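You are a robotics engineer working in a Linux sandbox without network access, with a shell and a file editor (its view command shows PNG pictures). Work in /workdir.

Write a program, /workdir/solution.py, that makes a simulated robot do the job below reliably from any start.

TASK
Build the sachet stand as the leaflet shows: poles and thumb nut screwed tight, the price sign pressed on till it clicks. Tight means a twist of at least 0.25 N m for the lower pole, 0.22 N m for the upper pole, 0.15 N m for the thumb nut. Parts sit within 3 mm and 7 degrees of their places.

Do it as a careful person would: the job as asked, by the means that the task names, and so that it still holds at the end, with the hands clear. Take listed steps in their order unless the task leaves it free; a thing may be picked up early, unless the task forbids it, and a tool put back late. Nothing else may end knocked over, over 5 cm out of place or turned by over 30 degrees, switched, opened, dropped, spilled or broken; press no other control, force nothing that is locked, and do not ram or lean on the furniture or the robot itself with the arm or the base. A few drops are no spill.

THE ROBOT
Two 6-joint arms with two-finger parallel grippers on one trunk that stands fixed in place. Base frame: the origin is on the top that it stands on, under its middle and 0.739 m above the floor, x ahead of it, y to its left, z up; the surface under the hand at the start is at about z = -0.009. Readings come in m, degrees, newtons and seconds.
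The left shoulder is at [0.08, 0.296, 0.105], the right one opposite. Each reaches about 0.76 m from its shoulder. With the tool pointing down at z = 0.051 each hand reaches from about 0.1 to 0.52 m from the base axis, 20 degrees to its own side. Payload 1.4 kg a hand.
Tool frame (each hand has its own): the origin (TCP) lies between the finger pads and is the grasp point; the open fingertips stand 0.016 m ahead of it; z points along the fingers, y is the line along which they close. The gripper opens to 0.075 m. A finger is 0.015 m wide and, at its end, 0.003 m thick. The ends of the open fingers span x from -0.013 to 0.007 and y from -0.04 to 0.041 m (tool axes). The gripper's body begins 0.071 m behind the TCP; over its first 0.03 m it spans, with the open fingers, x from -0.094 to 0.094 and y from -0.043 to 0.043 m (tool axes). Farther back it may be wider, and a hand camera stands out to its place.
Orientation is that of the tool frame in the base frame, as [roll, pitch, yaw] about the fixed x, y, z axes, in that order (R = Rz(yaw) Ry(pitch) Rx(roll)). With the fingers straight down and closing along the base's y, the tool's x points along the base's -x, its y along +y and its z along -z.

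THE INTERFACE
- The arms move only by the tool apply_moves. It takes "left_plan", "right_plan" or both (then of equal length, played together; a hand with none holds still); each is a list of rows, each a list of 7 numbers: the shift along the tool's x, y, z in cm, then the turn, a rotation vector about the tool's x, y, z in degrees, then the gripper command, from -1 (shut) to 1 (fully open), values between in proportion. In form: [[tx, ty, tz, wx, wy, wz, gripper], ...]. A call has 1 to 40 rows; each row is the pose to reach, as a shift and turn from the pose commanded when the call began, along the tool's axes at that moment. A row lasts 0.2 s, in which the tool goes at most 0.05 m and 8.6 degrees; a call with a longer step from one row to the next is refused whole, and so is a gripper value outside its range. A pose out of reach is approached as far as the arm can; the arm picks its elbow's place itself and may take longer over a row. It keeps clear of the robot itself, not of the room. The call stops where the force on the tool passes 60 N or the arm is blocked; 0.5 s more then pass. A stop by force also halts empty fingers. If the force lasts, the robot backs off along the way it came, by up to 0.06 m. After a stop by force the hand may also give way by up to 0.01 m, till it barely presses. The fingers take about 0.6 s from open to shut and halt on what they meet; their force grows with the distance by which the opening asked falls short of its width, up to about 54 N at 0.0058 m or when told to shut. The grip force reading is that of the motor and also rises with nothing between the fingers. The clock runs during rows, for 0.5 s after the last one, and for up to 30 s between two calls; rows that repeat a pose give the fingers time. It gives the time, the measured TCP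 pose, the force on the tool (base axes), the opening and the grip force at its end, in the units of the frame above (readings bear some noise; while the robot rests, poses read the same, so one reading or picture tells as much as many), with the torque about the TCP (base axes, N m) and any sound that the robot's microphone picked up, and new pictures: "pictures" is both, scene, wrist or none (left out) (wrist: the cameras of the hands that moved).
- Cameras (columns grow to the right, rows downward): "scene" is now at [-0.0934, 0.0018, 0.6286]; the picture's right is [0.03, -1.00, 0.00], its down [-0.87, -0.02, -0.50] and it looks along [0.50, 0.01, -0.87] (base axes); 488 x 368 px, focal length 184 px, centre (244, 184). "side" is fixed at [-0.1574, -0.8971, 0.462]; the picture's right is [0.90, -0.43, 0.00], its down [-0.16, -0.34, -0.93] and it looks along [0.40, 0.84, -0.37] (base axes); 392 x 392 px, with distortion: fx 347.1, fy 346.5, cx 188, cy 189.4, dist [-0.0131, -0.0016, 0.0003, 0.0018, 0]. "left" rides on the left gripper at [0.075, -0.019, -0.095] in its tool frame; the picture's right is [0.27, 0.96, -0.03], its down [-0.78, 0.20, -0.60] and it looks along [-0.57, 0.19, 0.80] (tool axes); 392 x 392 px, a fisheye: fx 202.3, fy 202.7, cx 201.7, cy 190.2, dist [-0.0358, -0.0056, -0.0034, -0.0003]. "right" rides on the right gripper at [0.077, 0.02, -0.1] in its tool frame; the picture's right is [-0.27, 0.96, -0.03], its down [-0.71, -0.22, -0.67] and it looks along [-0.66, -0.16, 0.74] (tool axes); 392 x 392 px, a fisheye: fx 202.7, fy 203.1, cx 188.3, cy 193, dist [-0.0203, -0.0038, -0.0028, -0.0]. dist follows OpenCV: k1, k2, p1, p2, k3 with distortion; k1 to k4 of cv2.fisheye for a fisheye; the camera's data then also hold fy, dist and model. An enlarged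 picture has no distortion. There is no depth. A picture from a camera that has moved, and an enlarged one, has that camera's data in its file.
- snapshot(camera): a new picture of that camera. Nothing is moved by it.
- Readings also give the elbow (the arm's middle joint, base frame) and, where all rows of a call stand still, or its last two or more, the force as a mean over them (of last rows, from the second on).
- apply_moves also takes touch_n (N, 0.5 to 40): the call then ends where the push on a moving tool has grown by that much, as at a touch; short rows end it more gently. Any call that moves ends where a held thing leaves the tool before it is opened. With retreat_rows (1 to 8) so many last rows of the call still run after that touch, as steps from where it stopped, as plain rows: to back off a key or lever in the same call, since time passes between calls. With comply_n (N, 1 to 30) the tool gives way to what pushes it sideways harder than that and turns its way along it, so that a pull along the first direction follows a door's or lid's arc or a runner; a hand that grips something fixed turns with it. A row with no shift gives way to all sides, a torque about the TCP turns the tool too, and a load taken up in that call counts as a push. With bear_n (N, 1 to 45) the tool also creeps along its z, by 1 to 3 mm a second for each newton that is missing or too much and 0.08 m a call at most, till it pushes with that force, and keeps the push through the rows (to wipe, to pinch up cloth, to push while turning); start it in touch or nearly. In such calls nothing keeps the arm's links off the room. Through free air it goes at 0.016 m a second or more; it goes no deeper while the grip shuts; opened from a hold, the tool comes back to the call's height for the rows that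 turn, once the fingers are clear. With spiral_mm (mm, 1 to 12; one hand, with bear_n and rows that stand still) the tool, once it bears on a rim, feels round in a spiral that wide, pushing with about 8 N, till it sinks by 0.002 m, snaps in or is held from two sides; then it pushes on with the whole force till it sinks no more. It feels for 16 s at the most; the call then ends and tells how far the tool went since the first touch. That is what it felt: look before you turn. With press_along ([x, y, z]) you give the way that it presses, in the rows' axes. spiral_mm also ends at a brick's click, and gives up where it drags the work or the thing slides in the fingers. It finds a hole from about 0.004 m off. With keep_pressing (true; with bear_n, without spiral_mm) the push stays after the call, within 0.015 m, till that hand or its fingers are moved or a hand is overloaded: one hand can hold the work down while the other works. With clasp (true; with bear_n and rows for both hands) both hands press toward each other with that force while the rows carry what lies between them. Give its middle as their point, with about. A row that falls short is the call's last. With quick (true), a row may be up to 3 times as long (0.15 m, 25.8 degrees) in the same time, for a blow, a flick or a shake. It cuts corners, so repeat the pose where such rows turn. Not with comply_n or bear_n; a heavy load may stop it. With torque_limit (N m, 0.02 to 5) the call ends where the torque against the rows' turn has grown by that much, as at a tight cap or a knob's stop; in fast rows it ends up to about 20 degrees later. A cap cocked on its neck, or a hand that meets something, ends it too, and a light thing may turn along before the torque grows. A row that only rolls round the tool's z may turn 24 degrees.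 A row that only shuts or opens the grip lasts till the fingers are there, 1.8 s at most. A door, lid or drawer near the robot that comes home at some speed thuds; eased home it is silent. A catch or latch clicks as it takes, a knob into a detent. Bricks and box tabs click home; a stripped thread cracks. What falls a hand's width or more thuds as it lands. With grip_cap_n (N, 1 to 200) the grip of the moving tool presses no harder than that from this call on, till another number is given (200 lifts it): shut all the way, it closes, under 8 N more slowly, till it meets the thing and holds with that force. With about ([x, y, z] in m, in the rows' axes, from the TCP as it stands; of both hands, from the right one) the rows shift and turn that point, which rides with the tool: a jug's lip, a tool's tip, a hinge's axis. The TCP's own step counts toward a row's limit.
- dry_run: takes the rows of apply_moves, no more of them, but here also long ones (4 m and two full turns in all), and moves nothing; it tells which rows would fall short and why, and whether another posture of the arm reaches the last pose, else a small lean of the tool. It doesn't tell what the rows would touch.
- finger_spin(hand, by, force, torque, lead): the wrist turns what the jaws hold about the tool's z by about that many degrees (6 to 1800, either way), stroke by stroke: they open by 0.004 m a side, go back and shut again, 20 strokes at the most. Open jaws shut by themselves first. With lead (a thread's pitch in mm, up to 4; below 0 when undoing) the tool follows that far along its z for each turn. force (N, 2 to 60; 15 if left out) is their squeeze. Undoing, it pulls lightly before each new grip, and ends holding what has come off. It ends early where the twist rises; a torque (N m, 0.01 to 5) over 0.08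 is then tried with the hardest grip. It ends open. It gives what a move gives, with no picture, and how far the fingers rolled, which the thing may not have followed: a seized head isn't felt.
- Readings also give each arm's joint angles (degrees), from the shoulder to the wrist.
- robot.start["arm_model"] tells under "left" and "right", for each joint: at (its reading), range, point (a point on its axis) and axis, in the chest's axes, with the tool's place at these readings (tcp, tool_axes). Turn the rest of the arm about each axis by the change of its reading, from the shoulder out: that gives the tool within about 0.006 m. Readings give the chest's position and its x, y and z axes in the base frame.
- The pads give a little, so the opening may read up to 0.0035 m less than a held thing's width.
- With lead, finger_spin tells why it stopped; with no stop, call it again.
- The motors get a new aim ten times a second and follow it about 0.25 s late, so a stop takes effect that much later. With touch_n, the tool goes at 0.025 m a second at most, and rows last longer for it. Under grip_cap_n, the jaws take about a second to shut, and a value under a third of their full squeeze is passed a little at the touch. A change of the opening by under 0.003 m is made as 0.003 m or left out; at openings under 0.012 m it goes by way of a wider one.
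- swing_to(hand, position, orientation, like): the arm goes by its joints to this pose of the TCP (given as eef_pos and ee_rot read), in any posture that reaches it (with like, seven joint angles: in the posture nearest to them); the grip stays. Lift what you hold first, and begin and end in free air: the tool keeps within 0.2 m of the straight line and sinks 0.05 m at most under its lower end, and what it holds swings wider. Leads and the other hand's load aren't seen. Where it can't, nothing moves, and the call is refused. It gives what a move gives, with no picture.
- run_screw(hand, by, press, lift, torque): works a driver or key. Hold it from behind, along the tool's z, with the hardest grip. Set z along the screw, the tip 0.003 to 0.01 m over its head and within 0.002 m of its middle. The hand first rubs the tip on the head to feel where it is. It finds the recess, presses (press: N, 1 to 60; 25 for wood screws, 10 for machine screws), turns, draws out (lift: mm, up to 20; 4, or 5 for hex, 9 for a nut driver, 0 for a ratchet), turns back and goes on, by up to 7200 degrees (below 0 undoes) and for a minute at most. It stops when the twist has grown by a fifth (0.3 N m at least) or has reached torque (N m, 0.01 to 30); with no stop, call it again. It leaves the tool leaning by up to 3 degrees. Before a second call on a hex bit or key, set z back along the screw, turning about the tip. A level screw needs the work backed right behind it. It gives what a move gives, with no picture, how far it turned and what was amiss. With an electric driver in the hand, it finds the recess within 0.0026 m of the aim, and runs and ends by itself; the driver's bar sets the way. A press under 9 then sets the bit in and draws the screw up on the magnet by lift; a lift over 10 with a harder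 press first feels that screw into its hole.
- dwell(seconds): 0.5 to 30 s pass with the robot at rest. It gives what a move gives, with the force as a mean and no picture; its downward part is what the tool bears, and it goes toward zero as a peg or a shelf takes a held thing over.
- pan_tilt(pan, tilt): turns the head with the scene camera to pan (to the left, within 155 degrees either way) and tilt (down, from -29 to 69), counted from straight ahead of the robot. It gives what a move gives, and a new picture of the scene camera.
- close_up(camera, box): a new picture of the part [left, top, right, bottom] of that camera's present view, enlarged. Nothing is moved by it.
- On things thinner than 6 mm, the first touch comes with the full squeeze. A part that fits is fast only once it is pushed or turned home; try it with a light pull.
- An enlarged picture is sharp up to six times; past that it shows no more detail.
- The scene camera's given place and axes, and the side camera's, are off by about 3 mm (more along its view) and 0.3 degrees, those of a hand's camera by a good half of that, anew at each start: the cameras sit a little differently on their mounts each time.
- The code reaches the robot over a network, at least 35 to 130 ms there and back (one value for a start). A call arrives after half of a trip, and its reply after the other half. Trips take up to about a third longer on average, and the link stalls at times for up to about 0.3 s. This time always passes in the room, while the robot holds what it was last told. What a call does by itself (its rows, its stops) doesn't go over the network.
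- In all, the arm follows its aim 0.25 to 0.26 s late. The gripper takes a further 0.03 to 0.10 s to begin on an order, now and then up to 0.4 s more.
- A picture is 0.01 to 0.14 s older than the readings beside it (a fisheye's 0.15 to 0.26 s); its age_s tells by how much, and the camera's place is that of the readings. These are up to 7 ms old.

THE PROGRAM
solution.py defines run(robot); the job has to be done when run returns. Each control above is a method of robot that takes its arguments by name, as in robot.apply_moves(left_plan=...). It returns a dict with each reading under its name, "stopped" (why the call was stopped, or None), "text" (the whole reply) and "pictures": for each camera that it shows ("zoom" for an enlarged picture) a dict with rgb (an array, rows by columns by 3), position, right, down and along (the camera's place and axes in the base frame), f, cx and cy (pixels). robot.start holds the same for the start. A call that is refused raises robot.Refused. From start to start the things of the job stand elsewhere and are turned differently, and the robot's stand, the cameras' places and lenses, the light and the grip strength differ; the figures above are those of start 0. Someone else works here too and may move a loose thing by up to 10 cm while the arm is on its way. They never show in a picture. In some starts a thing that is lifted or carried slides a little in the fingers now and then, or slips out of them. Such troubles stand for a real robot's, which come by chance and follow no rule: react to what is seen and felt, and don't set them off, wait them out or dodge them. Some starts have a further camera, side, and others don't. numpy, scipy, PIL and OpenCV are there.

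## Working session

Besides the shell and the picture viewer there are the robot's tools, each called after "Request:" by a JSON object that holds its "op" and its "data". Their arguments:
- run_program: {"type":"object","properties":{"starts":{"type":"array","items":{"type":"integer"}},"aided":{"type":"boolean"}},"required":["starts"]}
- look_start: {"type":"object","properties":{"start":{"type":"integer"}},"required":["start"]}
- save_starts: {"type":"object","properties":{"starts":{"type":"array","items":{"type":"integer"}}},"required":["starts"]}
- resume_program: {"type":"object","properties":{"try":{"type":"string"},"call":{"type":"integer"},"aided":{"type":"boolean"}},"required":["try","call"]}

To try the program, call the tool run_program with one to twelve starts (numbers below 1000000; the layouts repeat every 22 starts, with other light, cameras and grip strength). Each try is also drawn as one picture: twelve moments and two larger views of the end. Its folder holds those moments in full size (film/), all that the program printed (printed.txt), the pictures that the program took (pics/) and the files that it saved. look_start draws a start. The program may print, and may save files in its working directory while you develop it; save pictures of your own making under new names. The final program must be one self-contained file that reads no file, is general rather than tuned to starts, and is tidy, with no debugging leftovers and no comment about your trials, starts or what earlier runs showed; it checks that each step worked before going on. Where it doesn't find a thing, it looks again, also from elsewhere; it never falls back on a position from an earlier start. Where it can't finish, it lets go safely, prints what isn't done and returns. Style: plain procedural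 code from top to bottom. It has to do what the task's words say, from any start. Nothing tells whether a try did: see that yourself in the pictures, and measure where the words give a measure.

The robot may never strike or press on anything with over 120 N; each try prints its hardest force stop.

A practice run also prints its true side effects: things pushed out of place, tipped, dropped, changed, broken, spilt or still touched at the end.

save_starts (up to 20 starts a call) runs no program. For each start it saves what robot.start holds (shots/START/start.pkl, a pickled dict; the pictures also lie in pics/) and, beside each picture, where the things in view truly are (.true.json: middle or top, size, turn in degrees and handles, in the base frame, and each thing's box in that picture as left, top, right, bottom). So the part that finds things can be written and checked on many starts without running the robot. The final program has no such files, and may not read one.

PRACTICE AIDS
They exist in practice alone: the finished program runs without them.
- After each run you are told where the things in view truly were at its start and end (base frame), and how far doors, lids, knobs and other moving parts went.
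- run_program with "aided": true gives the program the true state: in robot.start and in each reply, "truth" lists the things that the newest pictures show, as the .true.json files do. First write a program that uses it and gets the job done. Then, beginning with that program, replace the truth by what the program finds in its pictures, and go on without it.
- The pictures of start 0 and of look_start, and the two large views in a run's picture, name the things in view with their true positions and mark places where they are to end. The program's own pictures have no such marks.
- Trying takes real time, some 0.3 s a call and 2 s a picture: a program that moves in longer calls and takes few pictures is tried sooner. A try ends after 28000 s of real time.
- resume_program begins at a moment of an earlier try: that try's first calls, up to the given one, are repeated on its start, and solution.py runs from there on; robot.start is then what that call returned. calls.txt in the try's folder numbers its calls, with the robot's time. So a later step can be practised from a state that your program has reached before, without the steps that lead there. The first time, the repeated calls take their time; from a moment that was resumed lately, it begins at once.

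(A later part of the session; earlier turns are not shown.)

Request:
{"op": "run_program", "data": {"starts": [22,23,24,25,26,27,28,29,30,31,32,33], "aided": true}}

```text
start 22: the program ran to its end; ended at 4 s after 1 calls; force stops 0; side effects: none; picture: runs/020_start22/film.png
truly, at the start (base frame, m): stand foot middle [0.367, -0.145, 0.012], turned 101.0 degrees; collar middle [0.339, 0.037, -0.002], turned -59.0 degrees; slotted hub middle [0.352, 0.192, 0.002], turned -12.0 degrees; hook arm middle [0.099, 0.002, 0.004], turned 108.0 degrees; hook arm middle [0.166, -0.24, 0.004], turned -36.0 degrees; hook arm middle [0.249, -0.004, 0.004], turned -110.0 degrees; hook arm middle [0.221, 0.103, 0.004], turned -138.0 degrees; hook arm middle [0.139, -0.024, 0.004], turned -87.0 degrees; hook arm middle [0.466, 0.037, 0.004], turned -115.0 degrees; hub cover middle [0.413, -0.403, -0.005], turned 106.0 degrees; lower pole middle [0.209, -0.133, 0.004], turned -123.0 degrees; upper pole middle [0.492, -0.244, 0.054], turned -118.0 degrees; thumb nut middle [0.262, -0.29, -0.003], turned 159.0 degrees; price sign middle [0.176, -0.353, 0.008], turned 105.0 degrees; rosette middle [0.347, -0.512, 0.0], turned -44.0 degrees; rosette middle [0.428, -0.551, 0.0], turned -125.0 degrees
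truly, at the end (base frame, m): stand foot middle [0.367, -0.145, 0.012], turned 101.0 degrees; collar middle [0.339, 0.037, -0.002], turned -59.0 degrees; slotted hub middle [0.352, 0.192, 0.002], turned -12.0 degrees; hook arm middle [0.099, 0.002, 0.004], turned 108.0 degrees; hook arm middle [0.166, -0.24, 0.004], turned -36.0 degrees; hook arm middle [0.249, -0.004, 0.004], turned -110.0 degrees; hook arm middle [0.221, 0.103, 0.004], turned -138.0 degrees; hook arm middle [0.139, -0.024, 0.004], turned -87.0 degrees; hook arm middle [0.466, 0.037, 0.004], turned -115.0 degrees; hub cover middle [0.413, -0.403, -0.005], turned 106.0 degrees; lower pole middle [0.209, -0.133, 0.004], turned -123.0 degrees; upper pole middle [0.492, -0.244, 0.054], turned -118.0 degrees; thumb nut middle [0.262, -0.29, -0.003], turned 159.0 degrees; price sign middle [0.176, -0.353, 0.008], turned 105.0 degrees; rosette middle [0.347, -0.512, 0.0], turned -44.0 degrees; rosette middle [0.428, -0.551, 0.0], turned -125.0 degrees
  r = _umath_linalg.det(a, signature=signature)
    raise LinAlgError("SVD did not converge")
numpy.linalg.LinAlgError: SVD did not converge

calls 1 real s 2

start 23: the program ran to its end; ended at 1639 s after 950 calls; force stops 0; side effects: none; picture: runs/020_start23/film.png
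truly, at the start (base frame, m): stand foot middle [0.356, -0.074, 0.021], turned -109.0 degrees; collar middle [0.266, -0.25, 0.007], turned 112.0 degrees; slotted hub middle [0.125, -0.102, 0.011], turned -50.0 degrees; hook arm middle [0.185, 0.233, 0.013], turned -139.0 degrees; hook arm middle [0.253, -0.006, 0.013], turned -112.0 degrees; hook arm middle [0.471, -0.119, 0.013], turned -94.0 degrees; hook arm middle [0.419, 0.125, 0.013], turned -54.0 degrees; hook arm middle [0.468, 0.135, 0.013], turned 105.0 degrees; hook arm middle [0.336, 0.178, 0.013], turned -99.0 degrees; hub cover middle [0.35, -0.327, 0.004], turned -42.0 degrees; lower pole middle [0.279, 0.189, 0.012], turned -79.0 degrees; upper pole middle [0.494, -0.227, 0.064], turned -125.0 degrees; thumb nut middle [0.18, 0.108, 0.006], turned 137.0 degrees; price sign middle [0.265, 0.101, 0.016], turned -103.0 degrees; rosette middle [0.423, -0.403, 0.008], turned -97.0 degrees; rosette middle [0.349, -0.422, 0.008], turned -113.0 degrees
truly, at the end (base frame, m): stand foot middle [0.349, -0.065, 0.021], turned 153.0 degrees; collar middle [0.348, -0.064, 0.025], turned -4.0 degrees; slotted hub middle [0.349, -0.064, 0.193], turned -175.0 degrees; hook arm middle [0.318, -0.02, 0.199], turned 125.0 degrees; hook arm middle [0.296, -0.068, 0.199], turned -175.0 degrees; hook arm middle [0.372, -0.016, 0.199], turned 65.0 degrees; hook arm middle [0.326, -0.112, 0.199], turned -115.0 degrees; hook arm middle [0.402, -0.06, 0.199], turned 5.0 degrees; hook arm middle [0.379, -0.108, 0.199], turned -55.0 degrees; hub cover middle [0.349, -0.065, 0.209], turned 0.0 degrees; lower pole middle [0.349, -0.065, 0.075], turned -5.0 degrees; upper pole middle [0.349, -0.065, 0.172], turned -56.0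 degrees; thumb nut middle [0.349, -0.065, 0.22], turned 85.0 degrees; price sign middle [0.349, -0.065, 0.243], turned -126.0 degrees; plug-in bulb middle [0.276, -0.426, 0.008], turned -112.0 degrees; rosette middle [0.349, -0.422, 0.008], turned -113.0 degrees
s foot 332 1; s cover 763 1; The sachet stand is built.
calls 950 real s 2060

start 24: the program ran to its end; ended at 1730 s after 1281 calls; force stops 0; side effects: none; picture: runs/020_start24/film.png
truly, at the start (base frame, m): stand foot middle [0.371, 0.047, 0.012], turned -172.0 degrees; collar middle [0.151, 0.058, -0.002], turned 178.0 degrees; slotted hub middle [0.162, -0.141, 0.002], turned 58.0 degrees; hook arm middle [0.354, 0.425, 0.004], turned -123.0 degrees; hook arm middle [0.456, 0.203, 0.004], turned -83.0 degrees; hook arm middle [0.186, 0.465, 0.004], turned 78.0 degrees; hook arm middle [0.088, 0.146, 0.004], turned -147.0 degrees; hook arm middle [0.481, 0.333, 0.004], turned 88.0 degrees; hook arm middle [0.234, 0.256, 0.004], turned 121.0 degrees; hub cover middle [0.348, -0.164, -0.005], turned -125.0 degrees; lower pole middle [0.298, 0.254, 0.004], turned 91.0 degrees; upper pole middle [0.446, -0.1, 0.055], turned -101.0 degrees; thumb nut middle [0.368, 0.271, -0.003], turned 95.0 degrees; price sign middle [0.165, 0.384, 0.008], turned 168.0 degrees; rosette middle [0.329, -0.27, -0.001], turned -77.0 degrees; rosette middle [0.418, -0.366, -0.001], turned -63.0 degrees
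truly, at the end (base frame, m): stand foot middle [0.372, 0.047, 0.012], turned -173.0 degrees; collar middle [0.371, 0.047, 0.016], turned -164.0 degrees; slotted hub middle [0.371, 0.047, 0.184], turned 38.0 degrees; hook arm middle [0.322, 0.067, 0.19], turned 158.0 degrees; hook arm middle [0.329, 0.014, 0.19], turned -142.0 degrees; hook arm middle [0.413, 0.079, 0.19], turned 38.0 degrees; hook arm middle [0.42, 0.027, 0.19], turned -22.0 degrees; hook arm middle [0.378, -0.006, 0.19], turned -82.0 degrees; hook arm middle [0.232, 0.256, 0.004], turned 134.0 degrees; hub cover middle [0.348, -0.164, -0.005], turned -125.0 degrees; lower pole middle [0.372, 0.047, 0.066], turned 52.0 degrees; upper pole middle [0.372, 0.047, 0.162], turned 162.0 degrees; thumb nut middle [0.368, 0.271, -0.003], turned 95.0 degrees; price sign middle [0.165, 0.384, 0.008], turned 168.0 degrees; rosette middle [0.329, -0.27, -0.001], turned -77.0 degrees; rosette middle [0.418, -0.366, -0.001], turned -63.0 degrees
s sign 57 1; s hook 470 1; s hook 496 1; s hook 520 1; s hook 544 1; s hook 568 1; s hook 592 1; x 2 1029; search(part)):
                                                            ~~~~~~^^^^^^
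  File "solution.py", line 2127, in search
    assert D.searches < 25
           ^^^^^^^^^^^^^^^
AssertionError

calls 1281 real s 1993

start 25: the program ran to its end; ended at 1020 s after 649 calls; force stops 0; side effects: none; picture: runs/020_start25/film.png
truly, at the start (base frame, m): stand foot middle [0.332, 0.036, 0.019], turned -105.0 degrees; collar middle [0.309, -0.144, 0.006], turned 61.0 degrees; slotted hub middle [0.454, 0.003, 0.01], turned -74.0 degrees; hook arm middle [0.481, 0.215, 0.012], turned -41.0 degrees; hook arm middle [0.119, 0.01, 0.012], turned -37.0 degrees; hook arm middle [0.475, 0.152, 0.012], turned -171.0 degrees; hook arm middle [0.509, 0.384, 0.012], turned -112.0 degrees; hook arm middle [0.269, -0.272, 0.012], turned 78.0 degrees; hook arm middle [0.127, 0.279, 0.012], turned 76.0 degrees; hub cover middle [0.18, -0.091, 0.003], turned 179.0 degrees; lower pole middle [0.328, 0.356, 0.011], turned -124.0 degrees; upper pole middle [0.396, -0.136, 0.061], turned -145.0 degrees; thumb nut middle [0.175, 0.056, 0.005], turned -174.0 degrees; price sign middle [0.256, 0.152, 0.015], turned 84.0 degrees; rosette middle [0.405, -0.412, 0.007], turned -71.0 degrees; rosette middle [0.304, -0.375, 0.007], turned -83.0 degrees
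truly, at the end (base frame, m): stand foot middle [0.332, 0.029, 0.019], turned 58.0 degrees; collar middle [0.332, 0.028, 0.023], turned -116.0 degrees; slotted hub middle [0.331, 0.029, 0.188], turned -74.0 degrees; hook arm middle [0.481, 0.215, 0.012], turned -41.0 degrees; hook arm middle [0.119, 0.01, 0.012], turned -37.0 degrees; hook arm middle [0.475, 0.152, 0.012], turned -171.0 degrees; hook arm middle [0.509, 0.384, 0.012], turned -112.0 degrees; hook arm middle [0.269, -0.272, 0.012], turned 78.0 degrees; hook arm middle [0.127, 0.279, 0.012], turned 76.0 degrees; hub cover middle [0.18, -0.091, 0.003], turned 179.0 degrees; lower pole middle [0.332, 0.029, 0.072], turned 44.0 degrees; upper pole middle [0.332, 0.029, 0.167], turned 58.0 degrees; thumb nut middle [0.175, 0.056, 0.005], turned -174.0 degrees; price sign middle [0.388, -0.17, 0.015], turned 103.0 degrees; plug-in bulb middle [0.232, -0.369, 0.007], turned -128.0 degrees; rosette middle [0.304, -0.375, 0.007], turned -83.0 degrees
x lower pole 189; x lower pole 243; s lower pole 243 1; s lower pole 302 1; x 1 603; x 1 612; x 1 621; x 1 630; x 1 639; x 1 648; Not done: hook 1
Not done: hook 2
Not done: hook 3
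Not done: hook 4
Not done: hook 5
Not done: hook 6
Not done: cover
Not done: nut
Not done: sign
calls 649 real s 1080

start 26: the program ran to its end; ended at 1024 s after 645 calls; force stops 0; side effects: none; picture: runs/020_start26/film.png
truly, at the start (base frame, m): stand foot middle [0.419, -0.12, 0.021], turned -100.0 degrees; collar middle [0.379, -0.434, 0.007], turned 12.0 degrees; slotted hub middle [0.204, -0.366, 0.011], turned -137.0 degrees; hook arm middle [0.286, -0.089, 0.013], turned -143.0 degrees; hook arm middle [0.138, 0.137, 0.013], turned -122.0 degrees; hook arm middle [0.209, -0.013, 0.013], turned 45.0 degrees; hook arm middle [0.441, 0.246, 0.013], turned -58.0 degrees; hook arm middle [0.321, 0.022, 0.013], turned 141.0 degrees; hook arm middle [0.51, 0.135, 0.013], turned 81.0 degrees; hub cover middle [0.416, 0.041, 0.004], turned -80.0 degrees; lower pole middle [0.272, -0.259, 0.012], turned 12.0 degrees; upper pole middle [0.365, -0.276, 0.062], turned -97.0 degrees; thumb nut middle [0.177, -0.172, 0.006], turned 108.0 degrees; price sign middle [0.416, 0.133, 0.016], turned 130.0 degrees; rosette middle [0.306, -0.471, 0.008], turned -130.0 degrees; rosette middle [0.413, -0.513, 0.008], turned -77.0 degrees
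truly, at the end (base frame, m): stand foot middle [0.417, -0.116, 0.021], turned -105.0 degrees; collar middle [0.417, -0.117, 0.024], turned 42.0 degrees; slotted hub middle [0.417, -0.116, 0.188], turned 0.0 degrees; hook arm middle [0.286, -0.089, 0.013], turned -143.0 degrees; hook arm middle [0.443, -0.161, 0.19], turned -60.0 degrees; hook arm middle [0.508, 0.199, 0.005], turned 63.0 degrees; hook arm middle [0.392, -0.161, 0.192], turned -120.0 degrees; hook arm middle [0.321, 0.022, 0.013], turned 141.0 degrees; hook arm middle [0.469, -0.117, 0.191], turned 0.0 degrees; hub cover middle [0.183, -0.079, 0.004], turned -45.0 degrees; lower pole middle [0.417, -0.116, 0.072], turned -121.0 degrees; upper pole middle [0.417, -0.116, 0.166], turned -60.0 degrees; thumb nut middle [0.177, -0.172, 0.006], turned 108.0 degrees; price sign middle [0.265, -0.022, 0.016], turned 79.0 degrees; plug-in bulb middle [0.205, -0.442, 0.009], turned -75.0 degrees; plug-in bulb middle [0.242, -0.454, 0.009], turned -75.0 degrees
s hook 580 1; x 4 644; x 4 644; x 4 644; x 4 644; x 4 644; x 4 644; Not done: hook 4
Not done: hook 5
Not done: hook 6
Not done: cover
Not done: nut
Not done: sign
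calls 645 real s 1164

start 27: the program ran to its end; ended at 449 s after 354 calls; force stops 0; side effects: none; picture: runs/020_start27/film.png
truly, at the start (base frame, m): stand foot middle [0.407, 0.215, 0.019], turned -123.0 degrees; collar middle [0.464, 0.496, 0.004], turned 82.0 degrees; slotted hub middle [0.36, 0.56, 0.008], turned -62.0 degrees; hook arm middle [0.242, 0.278, 0.011], turned -126.0 degrees; hook arm middle [0.12, 0.435, 0.011], turned 14.0 degrees; hook arm middle [0.191, 0.483, 0.011], turned 104.0 degrees; hook arm middle [0.273, 0.361, 0.011], turned 160.0 degrees; hook arm middle [0.243, 0.576, 0.011], turned 145.0 degrees; hook arm middle [0.487, 0.411, 0.011], turned -7.0 degrees; hub cover middle [0.24, 0.028, 0.001], turned -170.0 degrees; lower pole middle [0.542, -0.029, 0.01], turned 138.0 degrees; upper pole middle [0.41, 0.03, 0.064], turned -90.0 degrees; thumb nut middle [0.337, 0.014, 0.003], turned -51.0 degrees; price sign middle [0.251, 0.168, 0.014], turned -49.0 degrees; rosette middle [0.416, -0.289, 0.005], turned -75.0 degrees; rosette middle [0.48, -0.256, 0.005], turned -74.0 degrees
truly, at the end (base frame, m): stand foot middle [0.407, 0.215, 0.019], turned -123.0 degrees; collar middle [0.407, 0.215, 0.023], turned 41.0 degrees; slotted hub middle [0.36, 0.56, 0.008], turned -62.0 degrees; hook arm middle [0.242, 0.278, 0.011], turned -126.0 degrees; hook arm middle [0.12, 0.435, 0.011], turned 14.0 degrees; hook arm middle [0.191, 0.483, 0.011], turned 104.0 degrees; hook arm middle [0.273, 0.361, 0.011], turned 160.0 degrees; hook arm middle [0.243, 0.576, 0.011], turned 145.0 degrees; hook arm middle [0.487, 0.41, 0.011], turned -7.0 degrees; hub cover middle [0.294, 0.0, 0.001], turned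 177.0 degrees; lower pole middle [0.189, 0.039, 0.01], turned 44.0 degrees; upper pole middle [0.41, 0.03, 0.064], turned -90.0 degrees; thumb nut middle [0.339, 0.014, 0.003], turned -49.0 degrees; price sign middle [0.251, 0.168, 0.014], turned -49.0 degrees; plug-in bulb middle [0.241, -0.279, 0.005], turned -73.0 degrees; rosette middle [0.313, -0.249, 0.005], turned -68.0 degrees
s hub 53 1; s hook 74 1; s lower pole 243 1; s lower pole 272 1; s lower pole 310 1; s cover 326 1; x lower pole 353; x lower pole 353; x lower pole 353; x lower pole 353; x lower pole 353; x lower pole 353; Not done: lower pole
Not done: upper pole
Not done: hub
Not done: hook 1
Not done: hook 2
Not done: hook 3
Not done: hook 4
Not done: hook 5
Not done: hook 6
Not done: cover
Not done: nut
Not done: sign
calls 354 real s 513

start 28: the program ran to its end; ended at 712 s after 461 calls; force stops 0; side effects: none; picture: runs/020_start28/film.png
truly, at the start (base frame, m): stand foot middle [0.353, -0.087, 0.013], turned 174.0 degrees; collar middle [0.466, 0.035, -0.001], turned -162.0 degrees; slotted hub middle [0.168, -0.355, 0.003], turned 28.0 degrees; hook arm middle [0.165, 0.036, 0.005], turned 169.0 degrees; hook arm middle [0.204, -0.039, 0.005], turned 69.0 degrees; hook arm middle [0.452, -0.192, 0.005], turned -76.0 degrees; hook arm middle [0.179, 0.149, 0.005], turned 54.0 degrees; hook arm middle [0.324, 0.369, 0.005], turned -85.0 degrees; hook arm middle [0.361, 0.083, 0.005], turned -72.0 degrees; hub cover middle [0.221, -0.208, -0.005], turned 27.0 degrees; lower pole middle [0.437, 0.177, 0.004], turned 137.0 degrees; upper pole middle [0.368, -0.227, 0.059], turned -92.0 degrees; thumb nut middle [0.283, 0.107, -0.003], turned 143.0 degrees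; price sign middle [0.517, 0.229, 0.009], turned -167.0 degrees; rosette middle [0.419, -0.432, -0.001], turned -60.0 degrees; rosette middle [0.254, -0.433, -0.001], turned -112.0 degrees
truly, at the end (base frame, m): stand foot middle [0.35, -0.093, 0.013], turned 167.0 degrees; collar middle [0.35, -0.093, 0.018], turned 154.0 degrees; slotted hub middle [0.166, -0.354, 0.003], turned 28.0 degrees; hook arm middle [0.165, 0.036, 0.005], turned 169.0 degrees; hook arm middle [0.204, -0.039, 0.005], turned 69.0 degrees; hook arm middle [0.452, -0.192, 0.005], turned -76.0 degrees; hook arm middle [0.179, 0.149, 0.005], turned 54.0 degrees; hook arm middle [0.324, 0.369, 0.005], turned -85.0 degrees; hook arm middle [0.361, 0.083, 0.005], turned -72.0 degrees; hub cover middle [0.413, 0.149, -0.005], turned 114.0 degrees; lower pole middle [0.35, -0.093, 0.07], turned 33.0 degrees; upper pole middle [0.35, -0.093, 0.172], turned -176.0 degrees; thumb nut middle [0.283, 0.107, -0.003], turned 143.0 degrees; price sign middle [0.517, 0.229, 0.009], turned -167.0 degrees; rosette middle [0.254, -0.433, -0.001], turned -112.0 degrees; plug-in bulb middle [0.179, -0.423, 0.0], turned -99.0 degrees
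s hub 61 1; s hub 354 1; x hub 431; x hub 438; x hub 444; x hub 450; x hub 455; x hub 461; Not done: hub
Not done: hook 1
Not done: hook 2
Not done: hook 3
Not done: hook 4
Not done: hook 5
Not done: hook 6
Not done: cover
Not done: nut
Not done: sign
calls 461 real s 746

start 29: the program ran to its end; ended at 1534 s after 954 calls; force stops 0; side effects: none; picture: runs/020_start29/film.png
truly, at the start (base frame, m): stand foot middle [0.359, 0.176, 0.013], turned 102.0 degrees; collar middle [0.422, 0.326, -0.001], turned -143.0 degrees; slotted hub middle [0.203, -0.013, 0.003], turned -167.0 degrees; hook arm middle [0.213, 0.136, 0.005], turned 148.0 degrees; hook arm middle [0.499, -0.07, 0.005], turned -92.0 degrees; hook arm middle [0.371, 0.433, 0.005], turned 83.0 degrees; hook arm middle [0.424, 0.476, 0.005], turned 128.0 degrees; hook arm middle [0.156, 0.222, 0.005], turned 155.0 degrees; hook arm middle [0.087, 0.46, 0.005], turned -22.0 degrees; hub cover middle [0.372, -0.142, -0.004], turned 43.0 degrees; lower pole middle [0.325, 0.306, 0.005], turned -38.0 degrees; upper pole middle [0.44, 0.01, 0.058], turned -50.0 degrees; thumb nut middle [0.371, -0.023, -0.002], turned -79.0 degrees; price sign middle [0.44, 0.576, 0.009], turned 141.0 degrees; rosette middle [0.451, -0.269, 0.0], turned -99.0 degrees; rosette middle [0.408, -0.352, 0.0], turned -146.0 degrees
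truly, at the end (base frame, m): stand foot middle [0.358, 0.176, 0.013], turned 102.0 degrees; collar middle [0.358, 0.176, 0.018], turned -169.0 degrees; slotted hub middle [0.359, 0.176, 0.19], turned -176.0 degrees; hook arm middle [0.39, 0.131, 0.196], turned -56.0 degrees; hook arm middle [0.414, 0.18, 0.196], turned 4.0 degrees; hook arm middle [0.328, 0.221, 0.196], turned 124.0 degrees; hook arm middle [0.335, 0.127, 0.196], turned -116.0 degrees; hook arm middle [0.383, 0.225, 0.196], turned 64.0 degrees; hook arm middle [0.304, 0.172, 0.196], turned -176.0 degrees; hub cover middle [0.359, 0.176, 0.206], turned 82.0 degrees; lower pole middle [0.358, 0.176, 0.068], turned 44.0 degrees; upper pole middle [0.358, 0.176, 0.168], turned 129.0 degrees; thumb nut middle [0.358, 0.176, 0.217], turned -175.0 degrees; price sign middle [0.358, 0.176, 0.241], turned 82.0 degrees; plug-in bulb middle [0.295, -0.304, 0.001], turned -139.0 degrees; plug-in bulb middle [0.224, -0.314, 0.001], turned -46.0 degrees
x cover 777; The sachet stand is built.
calls 954 real s 1965

start 30: the program ran to its end; ended at 946 s after 763 calls; force stops 0; side effects: none; picture: runs/020_start30/film.png
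truly, at the start (base frame, m): stand foot middle [0.383, 0.069, 0.018], turned -68.0 degrees; collar middle [0.1, -0.164, 0.004], turned 142.0 degrees; slotted hub middle [0.233, -0.299, 0.008], turned -40.0 degrees; hook arm middle [0.105, 0.033, 0.01], turned -129.0 degrees; hook arm middle [0.195, 0.074, 0.01], turned 163.0 degrees; hook arm middle [0.234, 0.03, 0.01], turned 6.0 degrees; hook arm middle [0.15, 0.188, 0.01], turned -13.0 degrees; hook arm middle [0.16, 0.273, 0.01], turned -149.0 degrees; hook arm middle [0.321, 0.216, 0.01], turned -124.0 degrees; hub cover middle [0.363, -0.294, 0.0], turned 93.0 degrees; lower pole middle [0.249, -0.142, 0.009], turned -152.0 degrees; upper pole middle [0.363, -0.153, 0.063], turned -102.0 degrees; thumb nut middle [0.464, 0.215, 0.003], turned -129.0 degrees; price sign middle [0.276, 0.356, 0.013], turned 178.0 degrees; rosette middle [0.456, -0.359, 0.005], turned -140.0 degrees; rosette middle [0.375, -0.393, 0.005], turned -64.0 degrees
truly, at the end (base frame, m): stand foot middle [0.384, 0.069, 0.018], turned -68.0 degrees; collar middle [0.383, 0.069, 0.022], turned -135.0 degrees; slotted hub middle [0.233, -0.299, 0.008], turned -40.0 degrees; hook arm middle [0.105, 0.033, 0.01], turned -129.0 degrees; hook arm middle [0.195, 0.074, 0.01], turned 163.0 degrees; hook arm middle [0.234, 0.03, 0.01], turned 6.0 degrees; hook arm middle [0.15, 0.188, 0.01], turned -13.0 degrees; hook arm middle [0.16, 0.273, 0.01], turned -149.0 degrees; hook arm middle [0.321, 0.216, 0.01], turned -124.0 degrees; hub cover middle [0.363, -0.294, 0.0], turned 93.0 degrees; lower pole middle [0.194, -0.102, 0.009], turned -149.0 degrees; upper pole middle [0.362, -0.153, 0.063], turned -102.0 degrees; thumb nut middle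 [0.464, 0.215, 0.003], turned -129.0 degrees; price sign middle [0.276, 0.356, 0.013], turned 178.0 degrees; plug-in bulb middle [0.243, -0.36, 0.006], turned -118.0 degrees; plug-in bulb middle [0.313, -0.389, 0.006], turned -49.0 degrees
s lower pole 101 1; s lower pole 121 1; s lower pole 140 1; s lower pole 157 1; s lower pole 175 1; s lower pole 206 1; s lower pole 271 1; x lower pole 417; x lower pole 449; x lower pole 506; x lower pole 645; x lower pole 698; x lower pole 751; Not done: lower pole
Not done: upper pole
Not done: hub
Not done: hook 1
Not done: hook 2
Not done: hook 3
Not done: hook 4
Not done: hook 5
Not done: hook 6
Not done: cover
Not done: nut
Not done: sign
calls 763 real s 1005

start 31: the program ran to its end; ended at 1825 s after 1141 calls; force stops 0; side effects: none; picture: runs/020_start31/film.png
truly, at the start (base frame, m): stand foot middle [0.338, -0.039, 0.014], turned 92.0 degrees; collar middle [0.108, -0.189, 0.0], turned 176.0 degrees; slotted hub middle [0.234, -0.133, 0.004], turned -2.0 degrees; hook arm middle [0.298, 0.354, 0.006], turned -6.0 degrees; hook arm middle [0.167, -0.038, 0.006], turned -26.0 degrees; hook arm middle [0.23, 0.027, 0.006], turned -85.0 degrees; hook arm middle [0.382, 0.196, 0.006], turned -65.0 degrees; hook arm middle [0.002, -0.167, 0.006], turned -16.0 degrees; hook arm middle [0.209, 0.19, 0.006], turned -69.0 degrees; hub cover middle [0.22, -0.286, -0.002], turned 66.0 degrees; lower pole middle [0.298, 0.24, 0.006], turned -172.0 degrees; upper pole middle [0.324, -0.147, 0.054], turned -101.0 degrees; thumb nut middle [0.169, 0.072, 0.0], turned -88.0 degrees; price sign middle [0.425, 0.253, 0.009], turned -81.0 degrees; rosette middle [0.33, -0.393, 0.002], turned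 -65.0 degrees; rosette middle [0.343, -0.474, 0.002], turned -77.0 degrees
truly, at the end (base frame, m): stand foot middle [0.338, -0.039, 0.014], turned 91.0 degrees; collar middle [0.338, -0.04, 0.018], turned -125.0 degrees; slotted hub middle [0.338, -0.039, 0.175], turned 0.0 degrees; hook arm middle [0.288, -0.039, 0.18], turned 180.0 degrees; hook arm middle [0.363, 0.004, 0.18], turned 60.0 degrees; hook arm middle [0.313, -0.082, 0.18], turned -120.0 degrees; hook arm middle [0.363, -0.082, 0.18], turned -60.0 degrees; hook arm middle [0.313, 0.004, 0.18], turned 120.0 degrees; hook arm middle [0.388, -0.039, 0.18], turned 0.0 degrees; hub cover middle [0.338, -0.039, 0.189], turned -178.0 degrees; lower pole middle [0.338, -0.039, 0.064], turned 127.0 degrees; upper pole middle [0.338, -0.039, 0.155], turned -84.0 degrees; thumb nut middle [0.338, -0.039, 0.2], turned 126.0 degrees; price sign middle [0.338, -0.039, 0.222], turned -88.0 degrees; rosette middle [0.33, -0.393, 0.002], turned -65.0 degrees; rosette middle [0.252, -0.454, 0.002], turned -39.0 degrees
s lower pole 137 1; x lower pole 220; x lower pole 225; x lower pole 280; s lower pole 280 1; The sachet stand is built.
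calls 1141 real s 2503

start 32: the program ran to its end; ended at 1862 s after 1050 calls; force stops 0; side effects: none; picture: runs/020_start32/film.png
truly, at the start (base frame, m): stand foot middle [0.361, -0.006, 0.02], turned -114.0 degrees; collar middle [0.405, 0.236, 0.006], turned -22.0 degrees; slotted hub middle [0.25, -0.225, 0.01], turned 160.0 degrees; hook arm middle [0.447, 0.14, 0.012], turned 150.0 degrees; hook arm middle [0.165, 0.289, 0.012], turned 75.0 degrees; hook arm middle [0.249, 0.062, 0.012], turned 77.0 degrees; hook arm middle [0.34, 0.189, 0.012], turned 32.0 degrees; hook arm middle [0.481, 0.042, 0.012], turned 69.0 degrees; hook arm middle [0.241, 0.184, 0.012], turned -34.0 degrees; hub cover middle [0.138, 0.116, 0.003], turned -60.0 degrees; lower pole middle [0.381, 0.348, 0.011], turned 75.0 degrees; upper pole middle [0.411, -0.149, 0.061], turned -89.0 degrees; thumb nut middle [0.426, -0.266, 0.005], turned 44.0 degrees; price sign middle [0.504, 0.296, 0.015], turned -136.0 degrees; rosette middle [0.409, -0.393, 0.007], turned -72.0 degrees; rosette middle [0.278, -0.308, 0.007], turned -144.0 degrees
truly, at the end (base frame, m): stand foot middle [0.361, -0.006, 0.02], turned -115.0 degrees; collar middle [0.36, -0.006, 0.023], turned 160.0 degrees; slotted hub middle [0.361, -0.005, 0.185], turned 68.0 degrees; hook arm middle [0.341, -0.052, 0.19], turned -112.0 degrees; hook arm middle [0.329, 0.035, 0.19], turned 128.0 degrees; hook arm middle [0.392, -0.045, 0.19], turned -52.0 degrees; hook arm middle [0.411, 0.002, 0.19], turned 8.0 degrees; hook arm middle [0.38, 0.042, 0.19], turned 68.0 degrees; hook arm middle [0.31, -0.012, 0.19], turned -172.0 degrees; hub cover middle [0.36, -0.005, 0.199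], turned -94.0 degrees; lower pole middle [0.361, -0.006, 0.071], turned 115.0 degrees; upper pole middle [0.361, -0.006, 0.164], turned -145.0 degrees; thumb nut middle [0.361, -0.006, 0.21], turned 11.0 degrees; price sign middle [0.361, -0.006, 0.232], turned 91.0 degrees; rosette middle [0.278, -0.308, 0.007], turned -144.0 degrees; plug-in bulb middle [0.177, -0.38, 0.008], turned -68.0 degrees
The sachet stand is built.
calls 1050 real s 2547

start 33: the program ran to its end; ended at 219 s after 153 calls; force stops 0; side effects: none; picture: runs/020_start33/film.png
truly, at the start (base frame, m): stand foot middle [0.331, 0.045, 0.016], turned -79.0 degrees; collar middle [0.347, 0.255, 0.001], turned -59.0 degrees; slotted hub middle [0.23, 0.322, 0.005], turned 36.0 degrees; hook arm middle [0.171, 0.033, 0.008], turned 122.0 degrees; hook arm middle [0.437, -0.171, 0.008], turned 24.0 degrees; hook arm middle [0.219, 0.107, 0.008], turned -98.0 degrees; hook arm middle [0.373, 0.403, 0.008], turned -66.0 degrees; hook arm middle [0.347, 0.191, 0.008], turned -32.0 degrees; hook arm middle [0.412, 0.249, 0.008], turned 84.0 degrees; hub cover middle [0.326, -0.297, -0.002], turned -41.0 degrees; lower pole middle [0.44, 0.081, 0.007], turned 96.0 degrees; upper pole middle [0.415, -0.029, 0.06], turned -114.0 degrees; thumb nut middle [0.148, -0.245, 0.0], turned -78.0 degrees; price sign middle [0.311, -0.125, 0.011], turned 45.0 degrees; rosette middle [0.411, -0.349, 0.002], turned -99.0 degrees; rosette middle [0.37, -0.402, 0.002], turned -66.0 degrees
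truly, at the end (base frame, m): stand foot middle [0.331, 0.045, 0.016], turned -79.0 degrees; collar middle [0.331, 0.046, 0.02], turned -105.0 degrees; slotted hub middle [0.23, 0.322, 0.005], turned 36.0 degrees; hook arm middle [0.171, 0.033, 0.008], turned 122.0 degrees; hook arm middle [0.437, -0.171, 0.008], turned 24.0 degrees; hook arm middle [0.219, 0.107, 0.008], turned -98.0 degrees; hook arm middle [0.373, 0.403, 0.008], turned -66.0 degrees; hook arm middle [0.347, 0.191, 0.008], turned -32.0 degrees; hook arm middle [0.341, 0.32, 0.008], turned 11.0 degrees; hub cover middle [0.326, -0.297, -0.002], turned -41.0 degrees; lower pole middle [0.44, 0.081, 0.007], turned 96.0 degrees; upper pole middle [0.201, -0.12, 0.06], turned -94.0 degrees; thumb nut middle [0.148, -0.245, 0.0], turned -78.0 degrees; price sign middle [0.311, -0.125, 0.011], turned 45.0 degrees; plug-in bulb middle [0.249, -0.368, 0.002], turned -104.0 degrees; plug-in bulb middle [0.186, -0.353, 0.002], turned -115.0 degrees
s lower pole 100 1; x lower pole 152; x lower pole 152; x lower pole 152; x lower pole 152; x lower pole 152; x lower pole 152; Not done: lower pole
Not done: upper pole
Not done: hub
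Not done: hook 1
Not done: hook 2
Not done: hook 3
Not done: hook 4
Not done: hook 5
Not done: hook 6
Not done: cover
Not done: nut
Not done: sign
calls 153 real s 266
```

```bash
cd /workdir && grep -v "^    \|\^" runs/020_start22/dbg.txt | cut -c1-420 | head -14; for s in 23 25 26 28 32; do echo == $s; grep -E "TWIST|TIGHT" runs/020_start$s/dbg.txt | sed -E 's/\[[0-9]+\] TWIST [0-9]+ (-?)0(\.[0-9]+) h (\S+) .*/\1\2/; s/ 0\./ ./g; s/  +/ /g' | tr '\n' ' ' | cut -c1-1300; echo; done
```

```text
[1]    apply_moves {'left_plan': 16} t 3.8 [0.3698, 0.2185, 0.33] F [1.6, -0.7, 2.6] M [-0.02, 0.03, 0.03] w 0.075 0.0
[1] Traceback (most recent call last):
  File "solution.py", line 2107, in run
  File "solution.py", line 2130, in experiment
  File "solution.py", line 2028, in run
  File "solution.py", line 2123, in survey
  File "solution.py", line 1183, in survey
  File "solution.py", line 744, in between
  File "solution.py", line 62, in gap
  File "scipy/spatial/transform/_rotation.pyx", line 1159, in scipy.spatial.transform._rotation.Rotation.from_matrix
numpy.linalg.LinAlgError: SVD did not converge

== 23
.05 .07 .09 .04 .04 .02 .04 .54 [206] TIGHT [0.09 .12 .35 .5 .55] [1.0, -0.2, 8.6] .07 .06 .04 .04 .08 .06 .06 .0 .04 .06 .17 .35 [308] TIGHT [0.13 .5 ] [4.2, .0, 12.4] .1 .05 .03 .06 .07 .04 .06 .05 .08 .07 .04 .06 .05 .05 .08 .23 [900] TIGHT [0.11 .23 .23 .18 .2 .2 .21 .24 .36 .53] [2.2, -1.5, 9.1] 

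== 25
.04 .03 .04 .04 .06 .06 .03 .03 .33 [428] TIGHT [0.09 .27 .33 .5 .57] [-0.3, .0, 7.9] .06 .07 .06 .05 .07 .04 .06 .05 .08 .08 .08 [527] TIGHT [0.17 .34 .31 .29 .43 .45] [0.1, -2.2, 11.4] 

== 26
.03 .04 .05 .03 .03 .06 .52 [219] TIGHT [0.07 .26 .35 .48 .71] [0.4, -0.4, 9.0] .02 .03 .08 .11 .04 .04 .04 .07 .05 .27 [322] TIGHT [0.08 .26 .27 .26 .26 .24 .28 .27 .27 .28 .3 .25 .29 .33 .35 .45 .51] [2.0, -0.9, 10.2] 

== 28
.04 .05 .04 .01 .09 .42 [250] TIGHT [0.09 .28 .33 .49 .67] [1.4, -1.2, 5.3] .07 .07 .03 .05 .03 .07 .04 .42 [339] TIGHT [0.08 .2 .5 ] [2.7, -1.0, 10.3] 

== 32
.05 .06 .05 .05 .04 .02 .2 [246] TIGHT [0.07 .27 .24 .31 .35 .39 .45 .44] [0.1, -0.5, 9.0] .04 .07 .05 .05 .04 .06 .08 .07 .07 .07 .16 .18 [353] TIGHT [0.08 .24 .41 .43] [2.7, .8, 10.1] .04 .06 .08 .08 .04 .06 .06 .05 .08 .06 .07 .06 .11 .03 .07 .06 .07 .05 .04 .17 .17 .13 .18 .14 .13 .19 [976] TIGHT [0.15 .19 .22 .18 .2 .19 .08 .06 .14 .16 .17 .19 .26 .26 .32 .36 .42] [1.5, -0.9, 9.9] 
```

```bash
cd /workdir && ./dv 020_start23 308 348 . 170 | grep -v -E "MARK|OPTION|fit scene foot"; ./dv 020_start23 50 60 'CMP foot'; ./dv 020_start25 50 70 'CMP foot'
```

```text
[308] mv r 4} t 663.3 [.3562,-.0811,.1686] F [4.2,.0,12.4] M [-.16,.52,.48] w .0244 51.1
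[308] TIGHT [.13 .5] [4.2,.0,12.4]
[309] mv r 4} t 664.7 [.356,-.0804,.17] F [.8,.2,2.9] M [-.03,.12,.06] w .0244 51.2
[310] mv r 2} t 665.7 [.3559,-.0803,.1701] F [1.0,1.5,3.6] M [-.06,.12,.02] w .0244 51.2
[311] mv r 2} t 666.7 [.3559,-.0803,.1701] F [.6,.6,.6] M [-.06,.02,.0] w .0294 .0
[312] mv r 2} t 667.9 [.3559,-.0803,.1701] F [.5,1.2,1.3] M [-.03,.01,.01] w .0434 .1
[313] mv r 2,'grip_cap_n': 200} t 668.9 [.3559,-.0803,.1701] F [-.2,.7,.9] M [-.02,.04,-.04] w .0434 .1
[314] mv r 8} t 671.2 [.4012,-.0862,.2062] F [-2.5,-1.0,-1.0] M [-.04,.01,-.03] w .0434 .1
[315] fit right lower pole sup .46 sh .57 sur 6 mm [-.8 .2 -.1] deg [1.3 4.9 -1.1]
[316] fit right upper pole sup .89 sh .54 sur 17 mm [.7 3.3 2.9] deg [.3 28.8 -4.5]
[317] fit scene lower pole sup .36 sh .73 sur 71 mm [-8.6 4.5 -2.1] deg [.4 -3. -7.1]
[318] fit scene upper pole sup .15 sh .87 sur 13 mm [-1.7 -2.6 -1.5] deg [-.8 1.4 1.4]
[318] HEIGHT upper pole True 2.048215242030821
[318] STEP upper pole True
[318] PLAN hub 4.6 right -.74 False
[320] fit scene hub sup .69 sh 1.00 sur 2 mm [-.1 .2 -.4] deg [-.1 -0. -.1]
[321] mv r 23} t 677.4 [.1282,-.1086,.0759] F [.2,-.2,.4] M [-.04,.0,-.02] w .0749 .1
[322] fit right hub sup .74 sh 1.00 sur 5 mm [.3 -.7 1.7] deg [-.3 .3 0.]
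[323] mv r 7} t 679.6 [.1266,-.1098,.0436] F [1.1,-1.0,2.1] M [.0,.07,.02] w .0749 .0
[324] fit right hub sup .73 sh 1.00 sur 2 mm [-.4 -.1 .8] deg [-.1 .2 -0.]
[325] mv r 6} t 681.6 [.1255,-.1096,.0245] F [.7,-.8,1.0] M [.04,.08,-.02] w .0749 .0
[326] mv r 2} t 683.4 [.1257,-.108,.0245] F [-1.0,-.6,3.0] M [-.06,.05,.02] w .058 51.2
[327] mv r 7} t 685.4 [.1265,-.1102,.0595] F [.0,.7,-1.8] M [.01,.01,.03] w .058 51.7
[328] fit right hub sup .73 sh .85 sur 1 mm [.7 .4 .8] deg [-0. -.4 .3]
[329] fit scene lower pole sup .52 sh .77 sur 58 mm [-10. 4.6 -2.] deg [.6 -4.4 -7.9]
[330] fit scene upper pole sup .14 sh .91 sur 1 mm [-.7 1.3 .1] deg [-.3 -9.7 -16.2]
[331] mv l 5} t 687.6 [.373,.2133,.3388] F [-2.0,1.5,-2.5] M [-.01,-.03,-.06] w .0749 .1
[332] mv r 25} t 693.2 [.3778,-.294,.328] F [-2.2,-.9,-4.1] M [.01,-.01,.02] w .058 51.0
[333] TRUTH stand foot [.349,-.065,.021] yaw 153.0 tilt 0 [.0,.042]
[333] SEARCH foot
[334] mv l 2} t 694.4 [.3732,.213,.3378] F [-.1,-.1,1.1] M [.02,.01,.02] w .0749 .1
[335] mv r 2} t 695.5 [.3812,-.2961,.3289] F [-2.1,.6,-3.0] M [-.01,.05,.02] w .058 51.4
[344] fit scene lower pole sup .66 sh .52 sur 5 mm [1.7 -2.6 .2] deg [.4 -6.7 -10.3]
[345] fit scene upper pole sup .74 sh .92 sur 2 mm [.4 .1 .4] deg [-.3 -1.7 -3.]
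[346] mv r 11} t 701.5 [.3424,-.07,.2781] F [.8,-.1,.5] M [.01,.04,-.01] w .058 50.7
[347] fit right hub sup .61 sh .85 sur 2 mm [-.2 -.3 1.] deg [-.2 -.4 0.]
[348] fit right lower pole sup .50 sh .43 sur 6 mm [-1.9 0. .1] deg [-2.7 -15.1 .8]
[56] CMP foot [4.8 -4.4 13.5] yaw -0/-105 tilt 0
```

```bash
cd /workdir && ./dv 020_start30 90 215 . 150 | grep -v -E "MARK|fit scene lower|fit scene (hook|hub|upper|cover)" | grep -v -E "mv l|mv r (1[0-9]|2[0-9])\}.*\.3[0-9]*\] F" | head -70
```

```text
[91] fit left foot sup .61 sh 1.00 sur 3 mm [-1.3 1.5 -.1] deg [-.2 -11.4 6.5]
[92] fit left collar sup .74 sh .94 sur 1 mm [-0. -.1 .6] deg [-.5 -.8 .4]
[93] fit scene foot sup .46 sh .49 sur 1 mm [-.1 -.4 -.3] deg [-0. 1.5 1.8]
[94] fit scene collar sup .90 sh .61 sur 4 mm [-.5 -.5 -.7] deg [.7 -3.5 -6.2]
[94] HEIGHT collar True .060990382490881956
[94] STEP collar True
[94] PLAN lower pole 3.8 left -.5 [.41 .28 -0. 1.]
[99] fit left lower pole sup .42 sh 1.00 sur 29 mm [.9 -4. 4.3] deg [0. .5 .3]
[101] fit left lower pole sup .27 sh 1.00 sur 17 mm [.4 2.3 .1] deg [.4 -.5 1.3]
[102] TRUTH lower pole [.249,-.142,.009] yaw -152.0 tilt 90 [-.004,.022]
[102] SEARCH lower pole
[104] mv r 6} t 147.5 [.3884,-.2969,.3352] F [-1.5,-.9,-2.7] M [-.02,-.03,.03] w .0749 .1
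[112] OPTION lower pole .71 [.21 -.15 .03] 127 [-.77 .61 -.2] True True
[112] PLAN lower pole 2.2 right .5 [.23 -.12 .01 0.]
[118] mv r 15} t 156.4 [.2577,-.1345,.081] F [2.3,-.4,.9] M [-.05,-.01,.0] w .0441 .1
[119] fit right lower pole sup .32 sh 1.00 sur 162 mm [-11.4 -.3 -.4] deg [6.7 -2.5 -19.8]
[120] mv r 8} t 158.7 [.2553,-.1383,.0358] F [-1.4,-1.4,.1] M [.05,.03,.01] w .0441 .0
[121] fit right lower pole sup .25 sh 1.00 sur 15 mm [-1.2 -2.6 4.6] deg [-6.8 -7.2 -21.2]
[122] TRUTH lower pole [.249,-.142,.009] yaw -152.0 tilt 90 [-.004,.022]
[122] SEARCH lower pole
[132] OPTION lower pole .48 [.54 -.56 .01] -88 [-1. 0. 0.] False False
[132] OPTION lower pole .48 [.54 -.52 .01] -89 [-1. 0. 0.] False False
[132] OPTION lower pole .43 [.55 -.49 .01] -89 [-1. 0. 0.] False False
[132] OPTION lower pole .43 [.54 -.47 .01] -89 [-1. 0. 0.] False False
[132] OPTION lower pole .43 [.54 -.48 .01] -25 [-1. 0. 0.] False False
[132] OPTION lower pole .71 [.21 -.15 .03] 134 [-.85 .48 -.21] True True
[132] PLAN lower pole 3.7 left -.5 [.38 .3 -0. 1.]
[133] mv r 5} t 169.8 [.2735,-.3436,.3125] F [.0,.6,1.8] M [-.02,-.08,.03] w .0441 .0
[137] fit scene nut sup .76 sh 1.00 sur 3 mm [0. .2 -0.] deg [-0. .6 1.]
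[138] fit scene sign sup .85 sh 1.00 sur 2 mm [-.4 .4 .1] deg [-0. 2.4 4.6]
[140] fit left lower pole sup .18 sh 1.00 sur 47 mm [-2.1 -.8 14.1] deg [-15. 10.5 1.6]
[141] TRUTH lower pole [.249,-.142,.009] yaw -152.0 tilt 90 [-.004,.022]
[141] SEARCH lower pole
[143] mv r 6} t 182.6 [.3905,-.2987,.3388] F [-2.3,.3,-2.5] M [.0,.01,-.06] w .0441 .0
[151] OPTION lower pole .49 [.54 -.56 .01] -89 [-1. 0. 0.] False False
[151] OPTION lower pole .48 [.54 -.52 .01] -89 [-1. 0. 0.] False False
[151] OPTION lower pole .45 [.53 .16 .01] -97 [-1. 0. 0.] False False
[151] OPTION lower pole .44 [.54 -.47 .01] -89 [-1. 0. 0.] False False
[151] OPTION lower pole .44 [.54 -.5 .01] -90 [-1. 0. 0.] False False
[151] OPTION lower pole .43 [.54 -.48 .01] -25 [-1. 0. 0.] False False
[151] OPTION lower pole .39 [.54 -.64 .01] 91 [-1. 0. 0.] False False
[151] OPTION lower pole .37 [.56 -.59 .01] 92 [-1. 0. 0.] False False
[151] OPTION lower pole .34 [.54 -.55 .01] 91 [-1. 0. 0.] False False
[151] OPTION lower pole .7 [.21 -.15 .03] -144 [-.98 -.04 -.2] True True
[151] PLAN lower pole 3.9 right .17 [.2 -.09 .01 0.]
[156] mv r 15} t 191.9 [.2405,-.1359,.075] F [.8,-.9,1.0] M [.0,-.02,.03] w .0441 .2
[157] fit right lower pole sup .26 sh 1.00 sur 9 mm [-3.5 .4 7.6] deg [-1.3 -1.8 -3.7]
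[158] TRUTH lower pole [.249,-.142,.009] yaw -152.0 tilt 90 [-.004,.022]
[158] SEARCH lower pole
[168] OPTION lower pole .49 [.54 -.56 .01] -89 [-1. 0. 0.] False False
[168] OPTION lower pole .48 [.54 -.52 .01] -89 [-1. 0. 0.] False False
[168] OPTION lower pole .45 [.52 .16 .01] -97 [-1. 0. 0.] False False
[168] OPTION lower pole .43 [.54 -.47 .01] -89 [-1. 0. 0.] False False
[168] OPTION lower pole .43 [.54 -.48 .01] -25 [-1. 0. 0.] False False
[168] OPTION lower pole .39 [.55 -.66 .01] 91 [-1. 0. 0.] False False
[168] OPTION lower pole .37 [.55 -.57 .01] 92 [-1. 0. 0.] False False
[168] OPTION lower pole .34 [.54 -.55 .01] 91 [-1. 0. 0.] False False
[168] OPTION lower pole .71 [.21 -.15 .03] -159 [-.98 .01 -.19] True True
[168] PLAN lower pole 3.5 left -.5 [.24 .13 0. 1.]
[169] mv r 5} t 202.8 [.2719,-.3416,.3113] F [.3,.9,.8] M [.0,-.04,-.02] w .0441 .0
[175] fit left lower pole sup .25 sh 1.00 sur 147 mm [9.1 2.3 13.] deg [-16.7 .7 -8.]
[176] TRUTH lower pole [.249,-.142,.009] yaw -152.0 tilt 90 [-.004,.022]
[176] SEARCH lower pole
[178] mv r 6} t 219.4 [.3899,-.2955,.3388] F [-.9,-.6,-1.8] M [-.04,.05,.02] w .0441 .0
[186] OPTION lower pole .45 [.54 -.56 .01] -89 [-1. 0. 0.] False False
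[186] OPTION lower pole .45 [.53 .16 .01] -97 [-1. 0. 0.] False False
[186] OPTION lower pole .44 [.55 -.5 .01] -90 [-1. 0. 0.] False False
[186] OPTION lower pole .43 [.54 -.47 .01] -89 [-1. 0. 0.] False False
[186] OPTION lower pole .43 [.54 -.48 .01] -25 [-1. 0. 0.] False False
[186] OPTION lower pole .4 [.51 -.49 .01] -89 [-1. 0. 0.] False False
```

```bash
cd /workdir && for s in 25 27 30 31 33; do grep -E "fit (left|right) lower pole" runs/020_start$s/dbg.txt | awk '$7<0.31' | head -3 | cut -c1-70 | sed "s/^/$s /"; done; cat mont.py | head -20; python mont.py tmp/a.png 4 1 runs/020_start30/fit_0099* runs/020_start30/fit_0101* runs/020_start30/fit_0119* runs/020_start30/fit_0121* runs/020_start31/fit_0135* runs/020_start31/fit_0137* runs/020_start33/fit_0098* runs/020_start33/fit_0100* runs/020_start27/fit_024[13]* runs/020_start27/fit_027[02]*
```

```text
25 [239] fit left lower pole sup 0.07 sh 1.00 sur 4 mm [ 0.9  0.5 -0. ] d
25 [302] fit right lower pole sup 0.07 sh 1.00 sur 15 mm [-8.5 -5.4 -0.5]
27 [243] fit right lower pole sup 0.24 sh 1.00 sur 20 mm [6.8 5.9 2.8] de
27 [299] fit right lower pole sup 0.30 sh 0.89 sur 4 mm [-0.8 -0.6 -3.9] 
27 [302] fit right lower pole sup 0.30 sh 0.89 sur 7 mm [-0.4 -0.2 -6. ] 
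30 [101] fit left lower pole sup 0.27 sh 1.00 sur 17 mm [0.4 2.3 0.1] deg
30 [121] fit right lower pole sup 0.25 sh 1.00 sur 15 mm [-1.2 -2.6  4.6]
30 [140] fit left lower pole sup 0.18 sh 1.00 sur 47 mm [-2.1 -0.8 14.1] 
31 [137] fit left lower pole sup 0.30 sh 1.00 sur 5 mm [ 3.8 -2.6 -0.7] d
31 [276] fit right lower pole sup 0.08 sh 1.00 sur 5 mm [ 0.3  0.4 -2.1] 
import sys
from PIL import Image, ImageDraw
def mont(out, files, cols, scale=1.0):
    ims=[Image.open(f).convert('RGB') for f in files]
    w=max(i.width for i in ims);h=max(i.height for i in ims)
    rows=(len(ims)+cols-1)//cols
    M=Image.new('RGB',(w*cols,h*rows))
    for k,i in enumerate(ims):
        d=ImageDraw.Draw(i); d.text((2,i.height-12),files[k].split('/')[-1],fill=(255,255,0))
        M.paste(i,((k%cols)*w,(k//cols)*h))
    if scale!=1: M=M.resize((int(M.width*scale),int(M.height*scale)),Image.LANCZOS)
    M.save(out)
if __name__=='__main__':
    mont(sys.argv[1], sys.argv[4:], int(sys.argv[2]), float(sys.argv[3]))Traceback (most recent call last):
  File "/workdir/mont.py", line 14, in <module>
    mont(sys.argv[1], sys.argv[4:], int(sys.argv[2]), float(sys.argv[3]))
    ~~~~^^^^^^^^^^^^^^^^^^^^^^^^^^^^^^^^^^^^^^^^^^^^^^^^^^^^^^^^^^^^^^^^^
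  File "/workdir/mont.py", line 4, in mont
    ims=[Image.open(f).convert('RGB') for f in files]
         ~~~~~~~~~~^^^
    fp = builtins.open(filename, "rb")
FileNotFoundError: [Errno 2] No such file or directory: 'runs/020_start33/fit_0098*'
```

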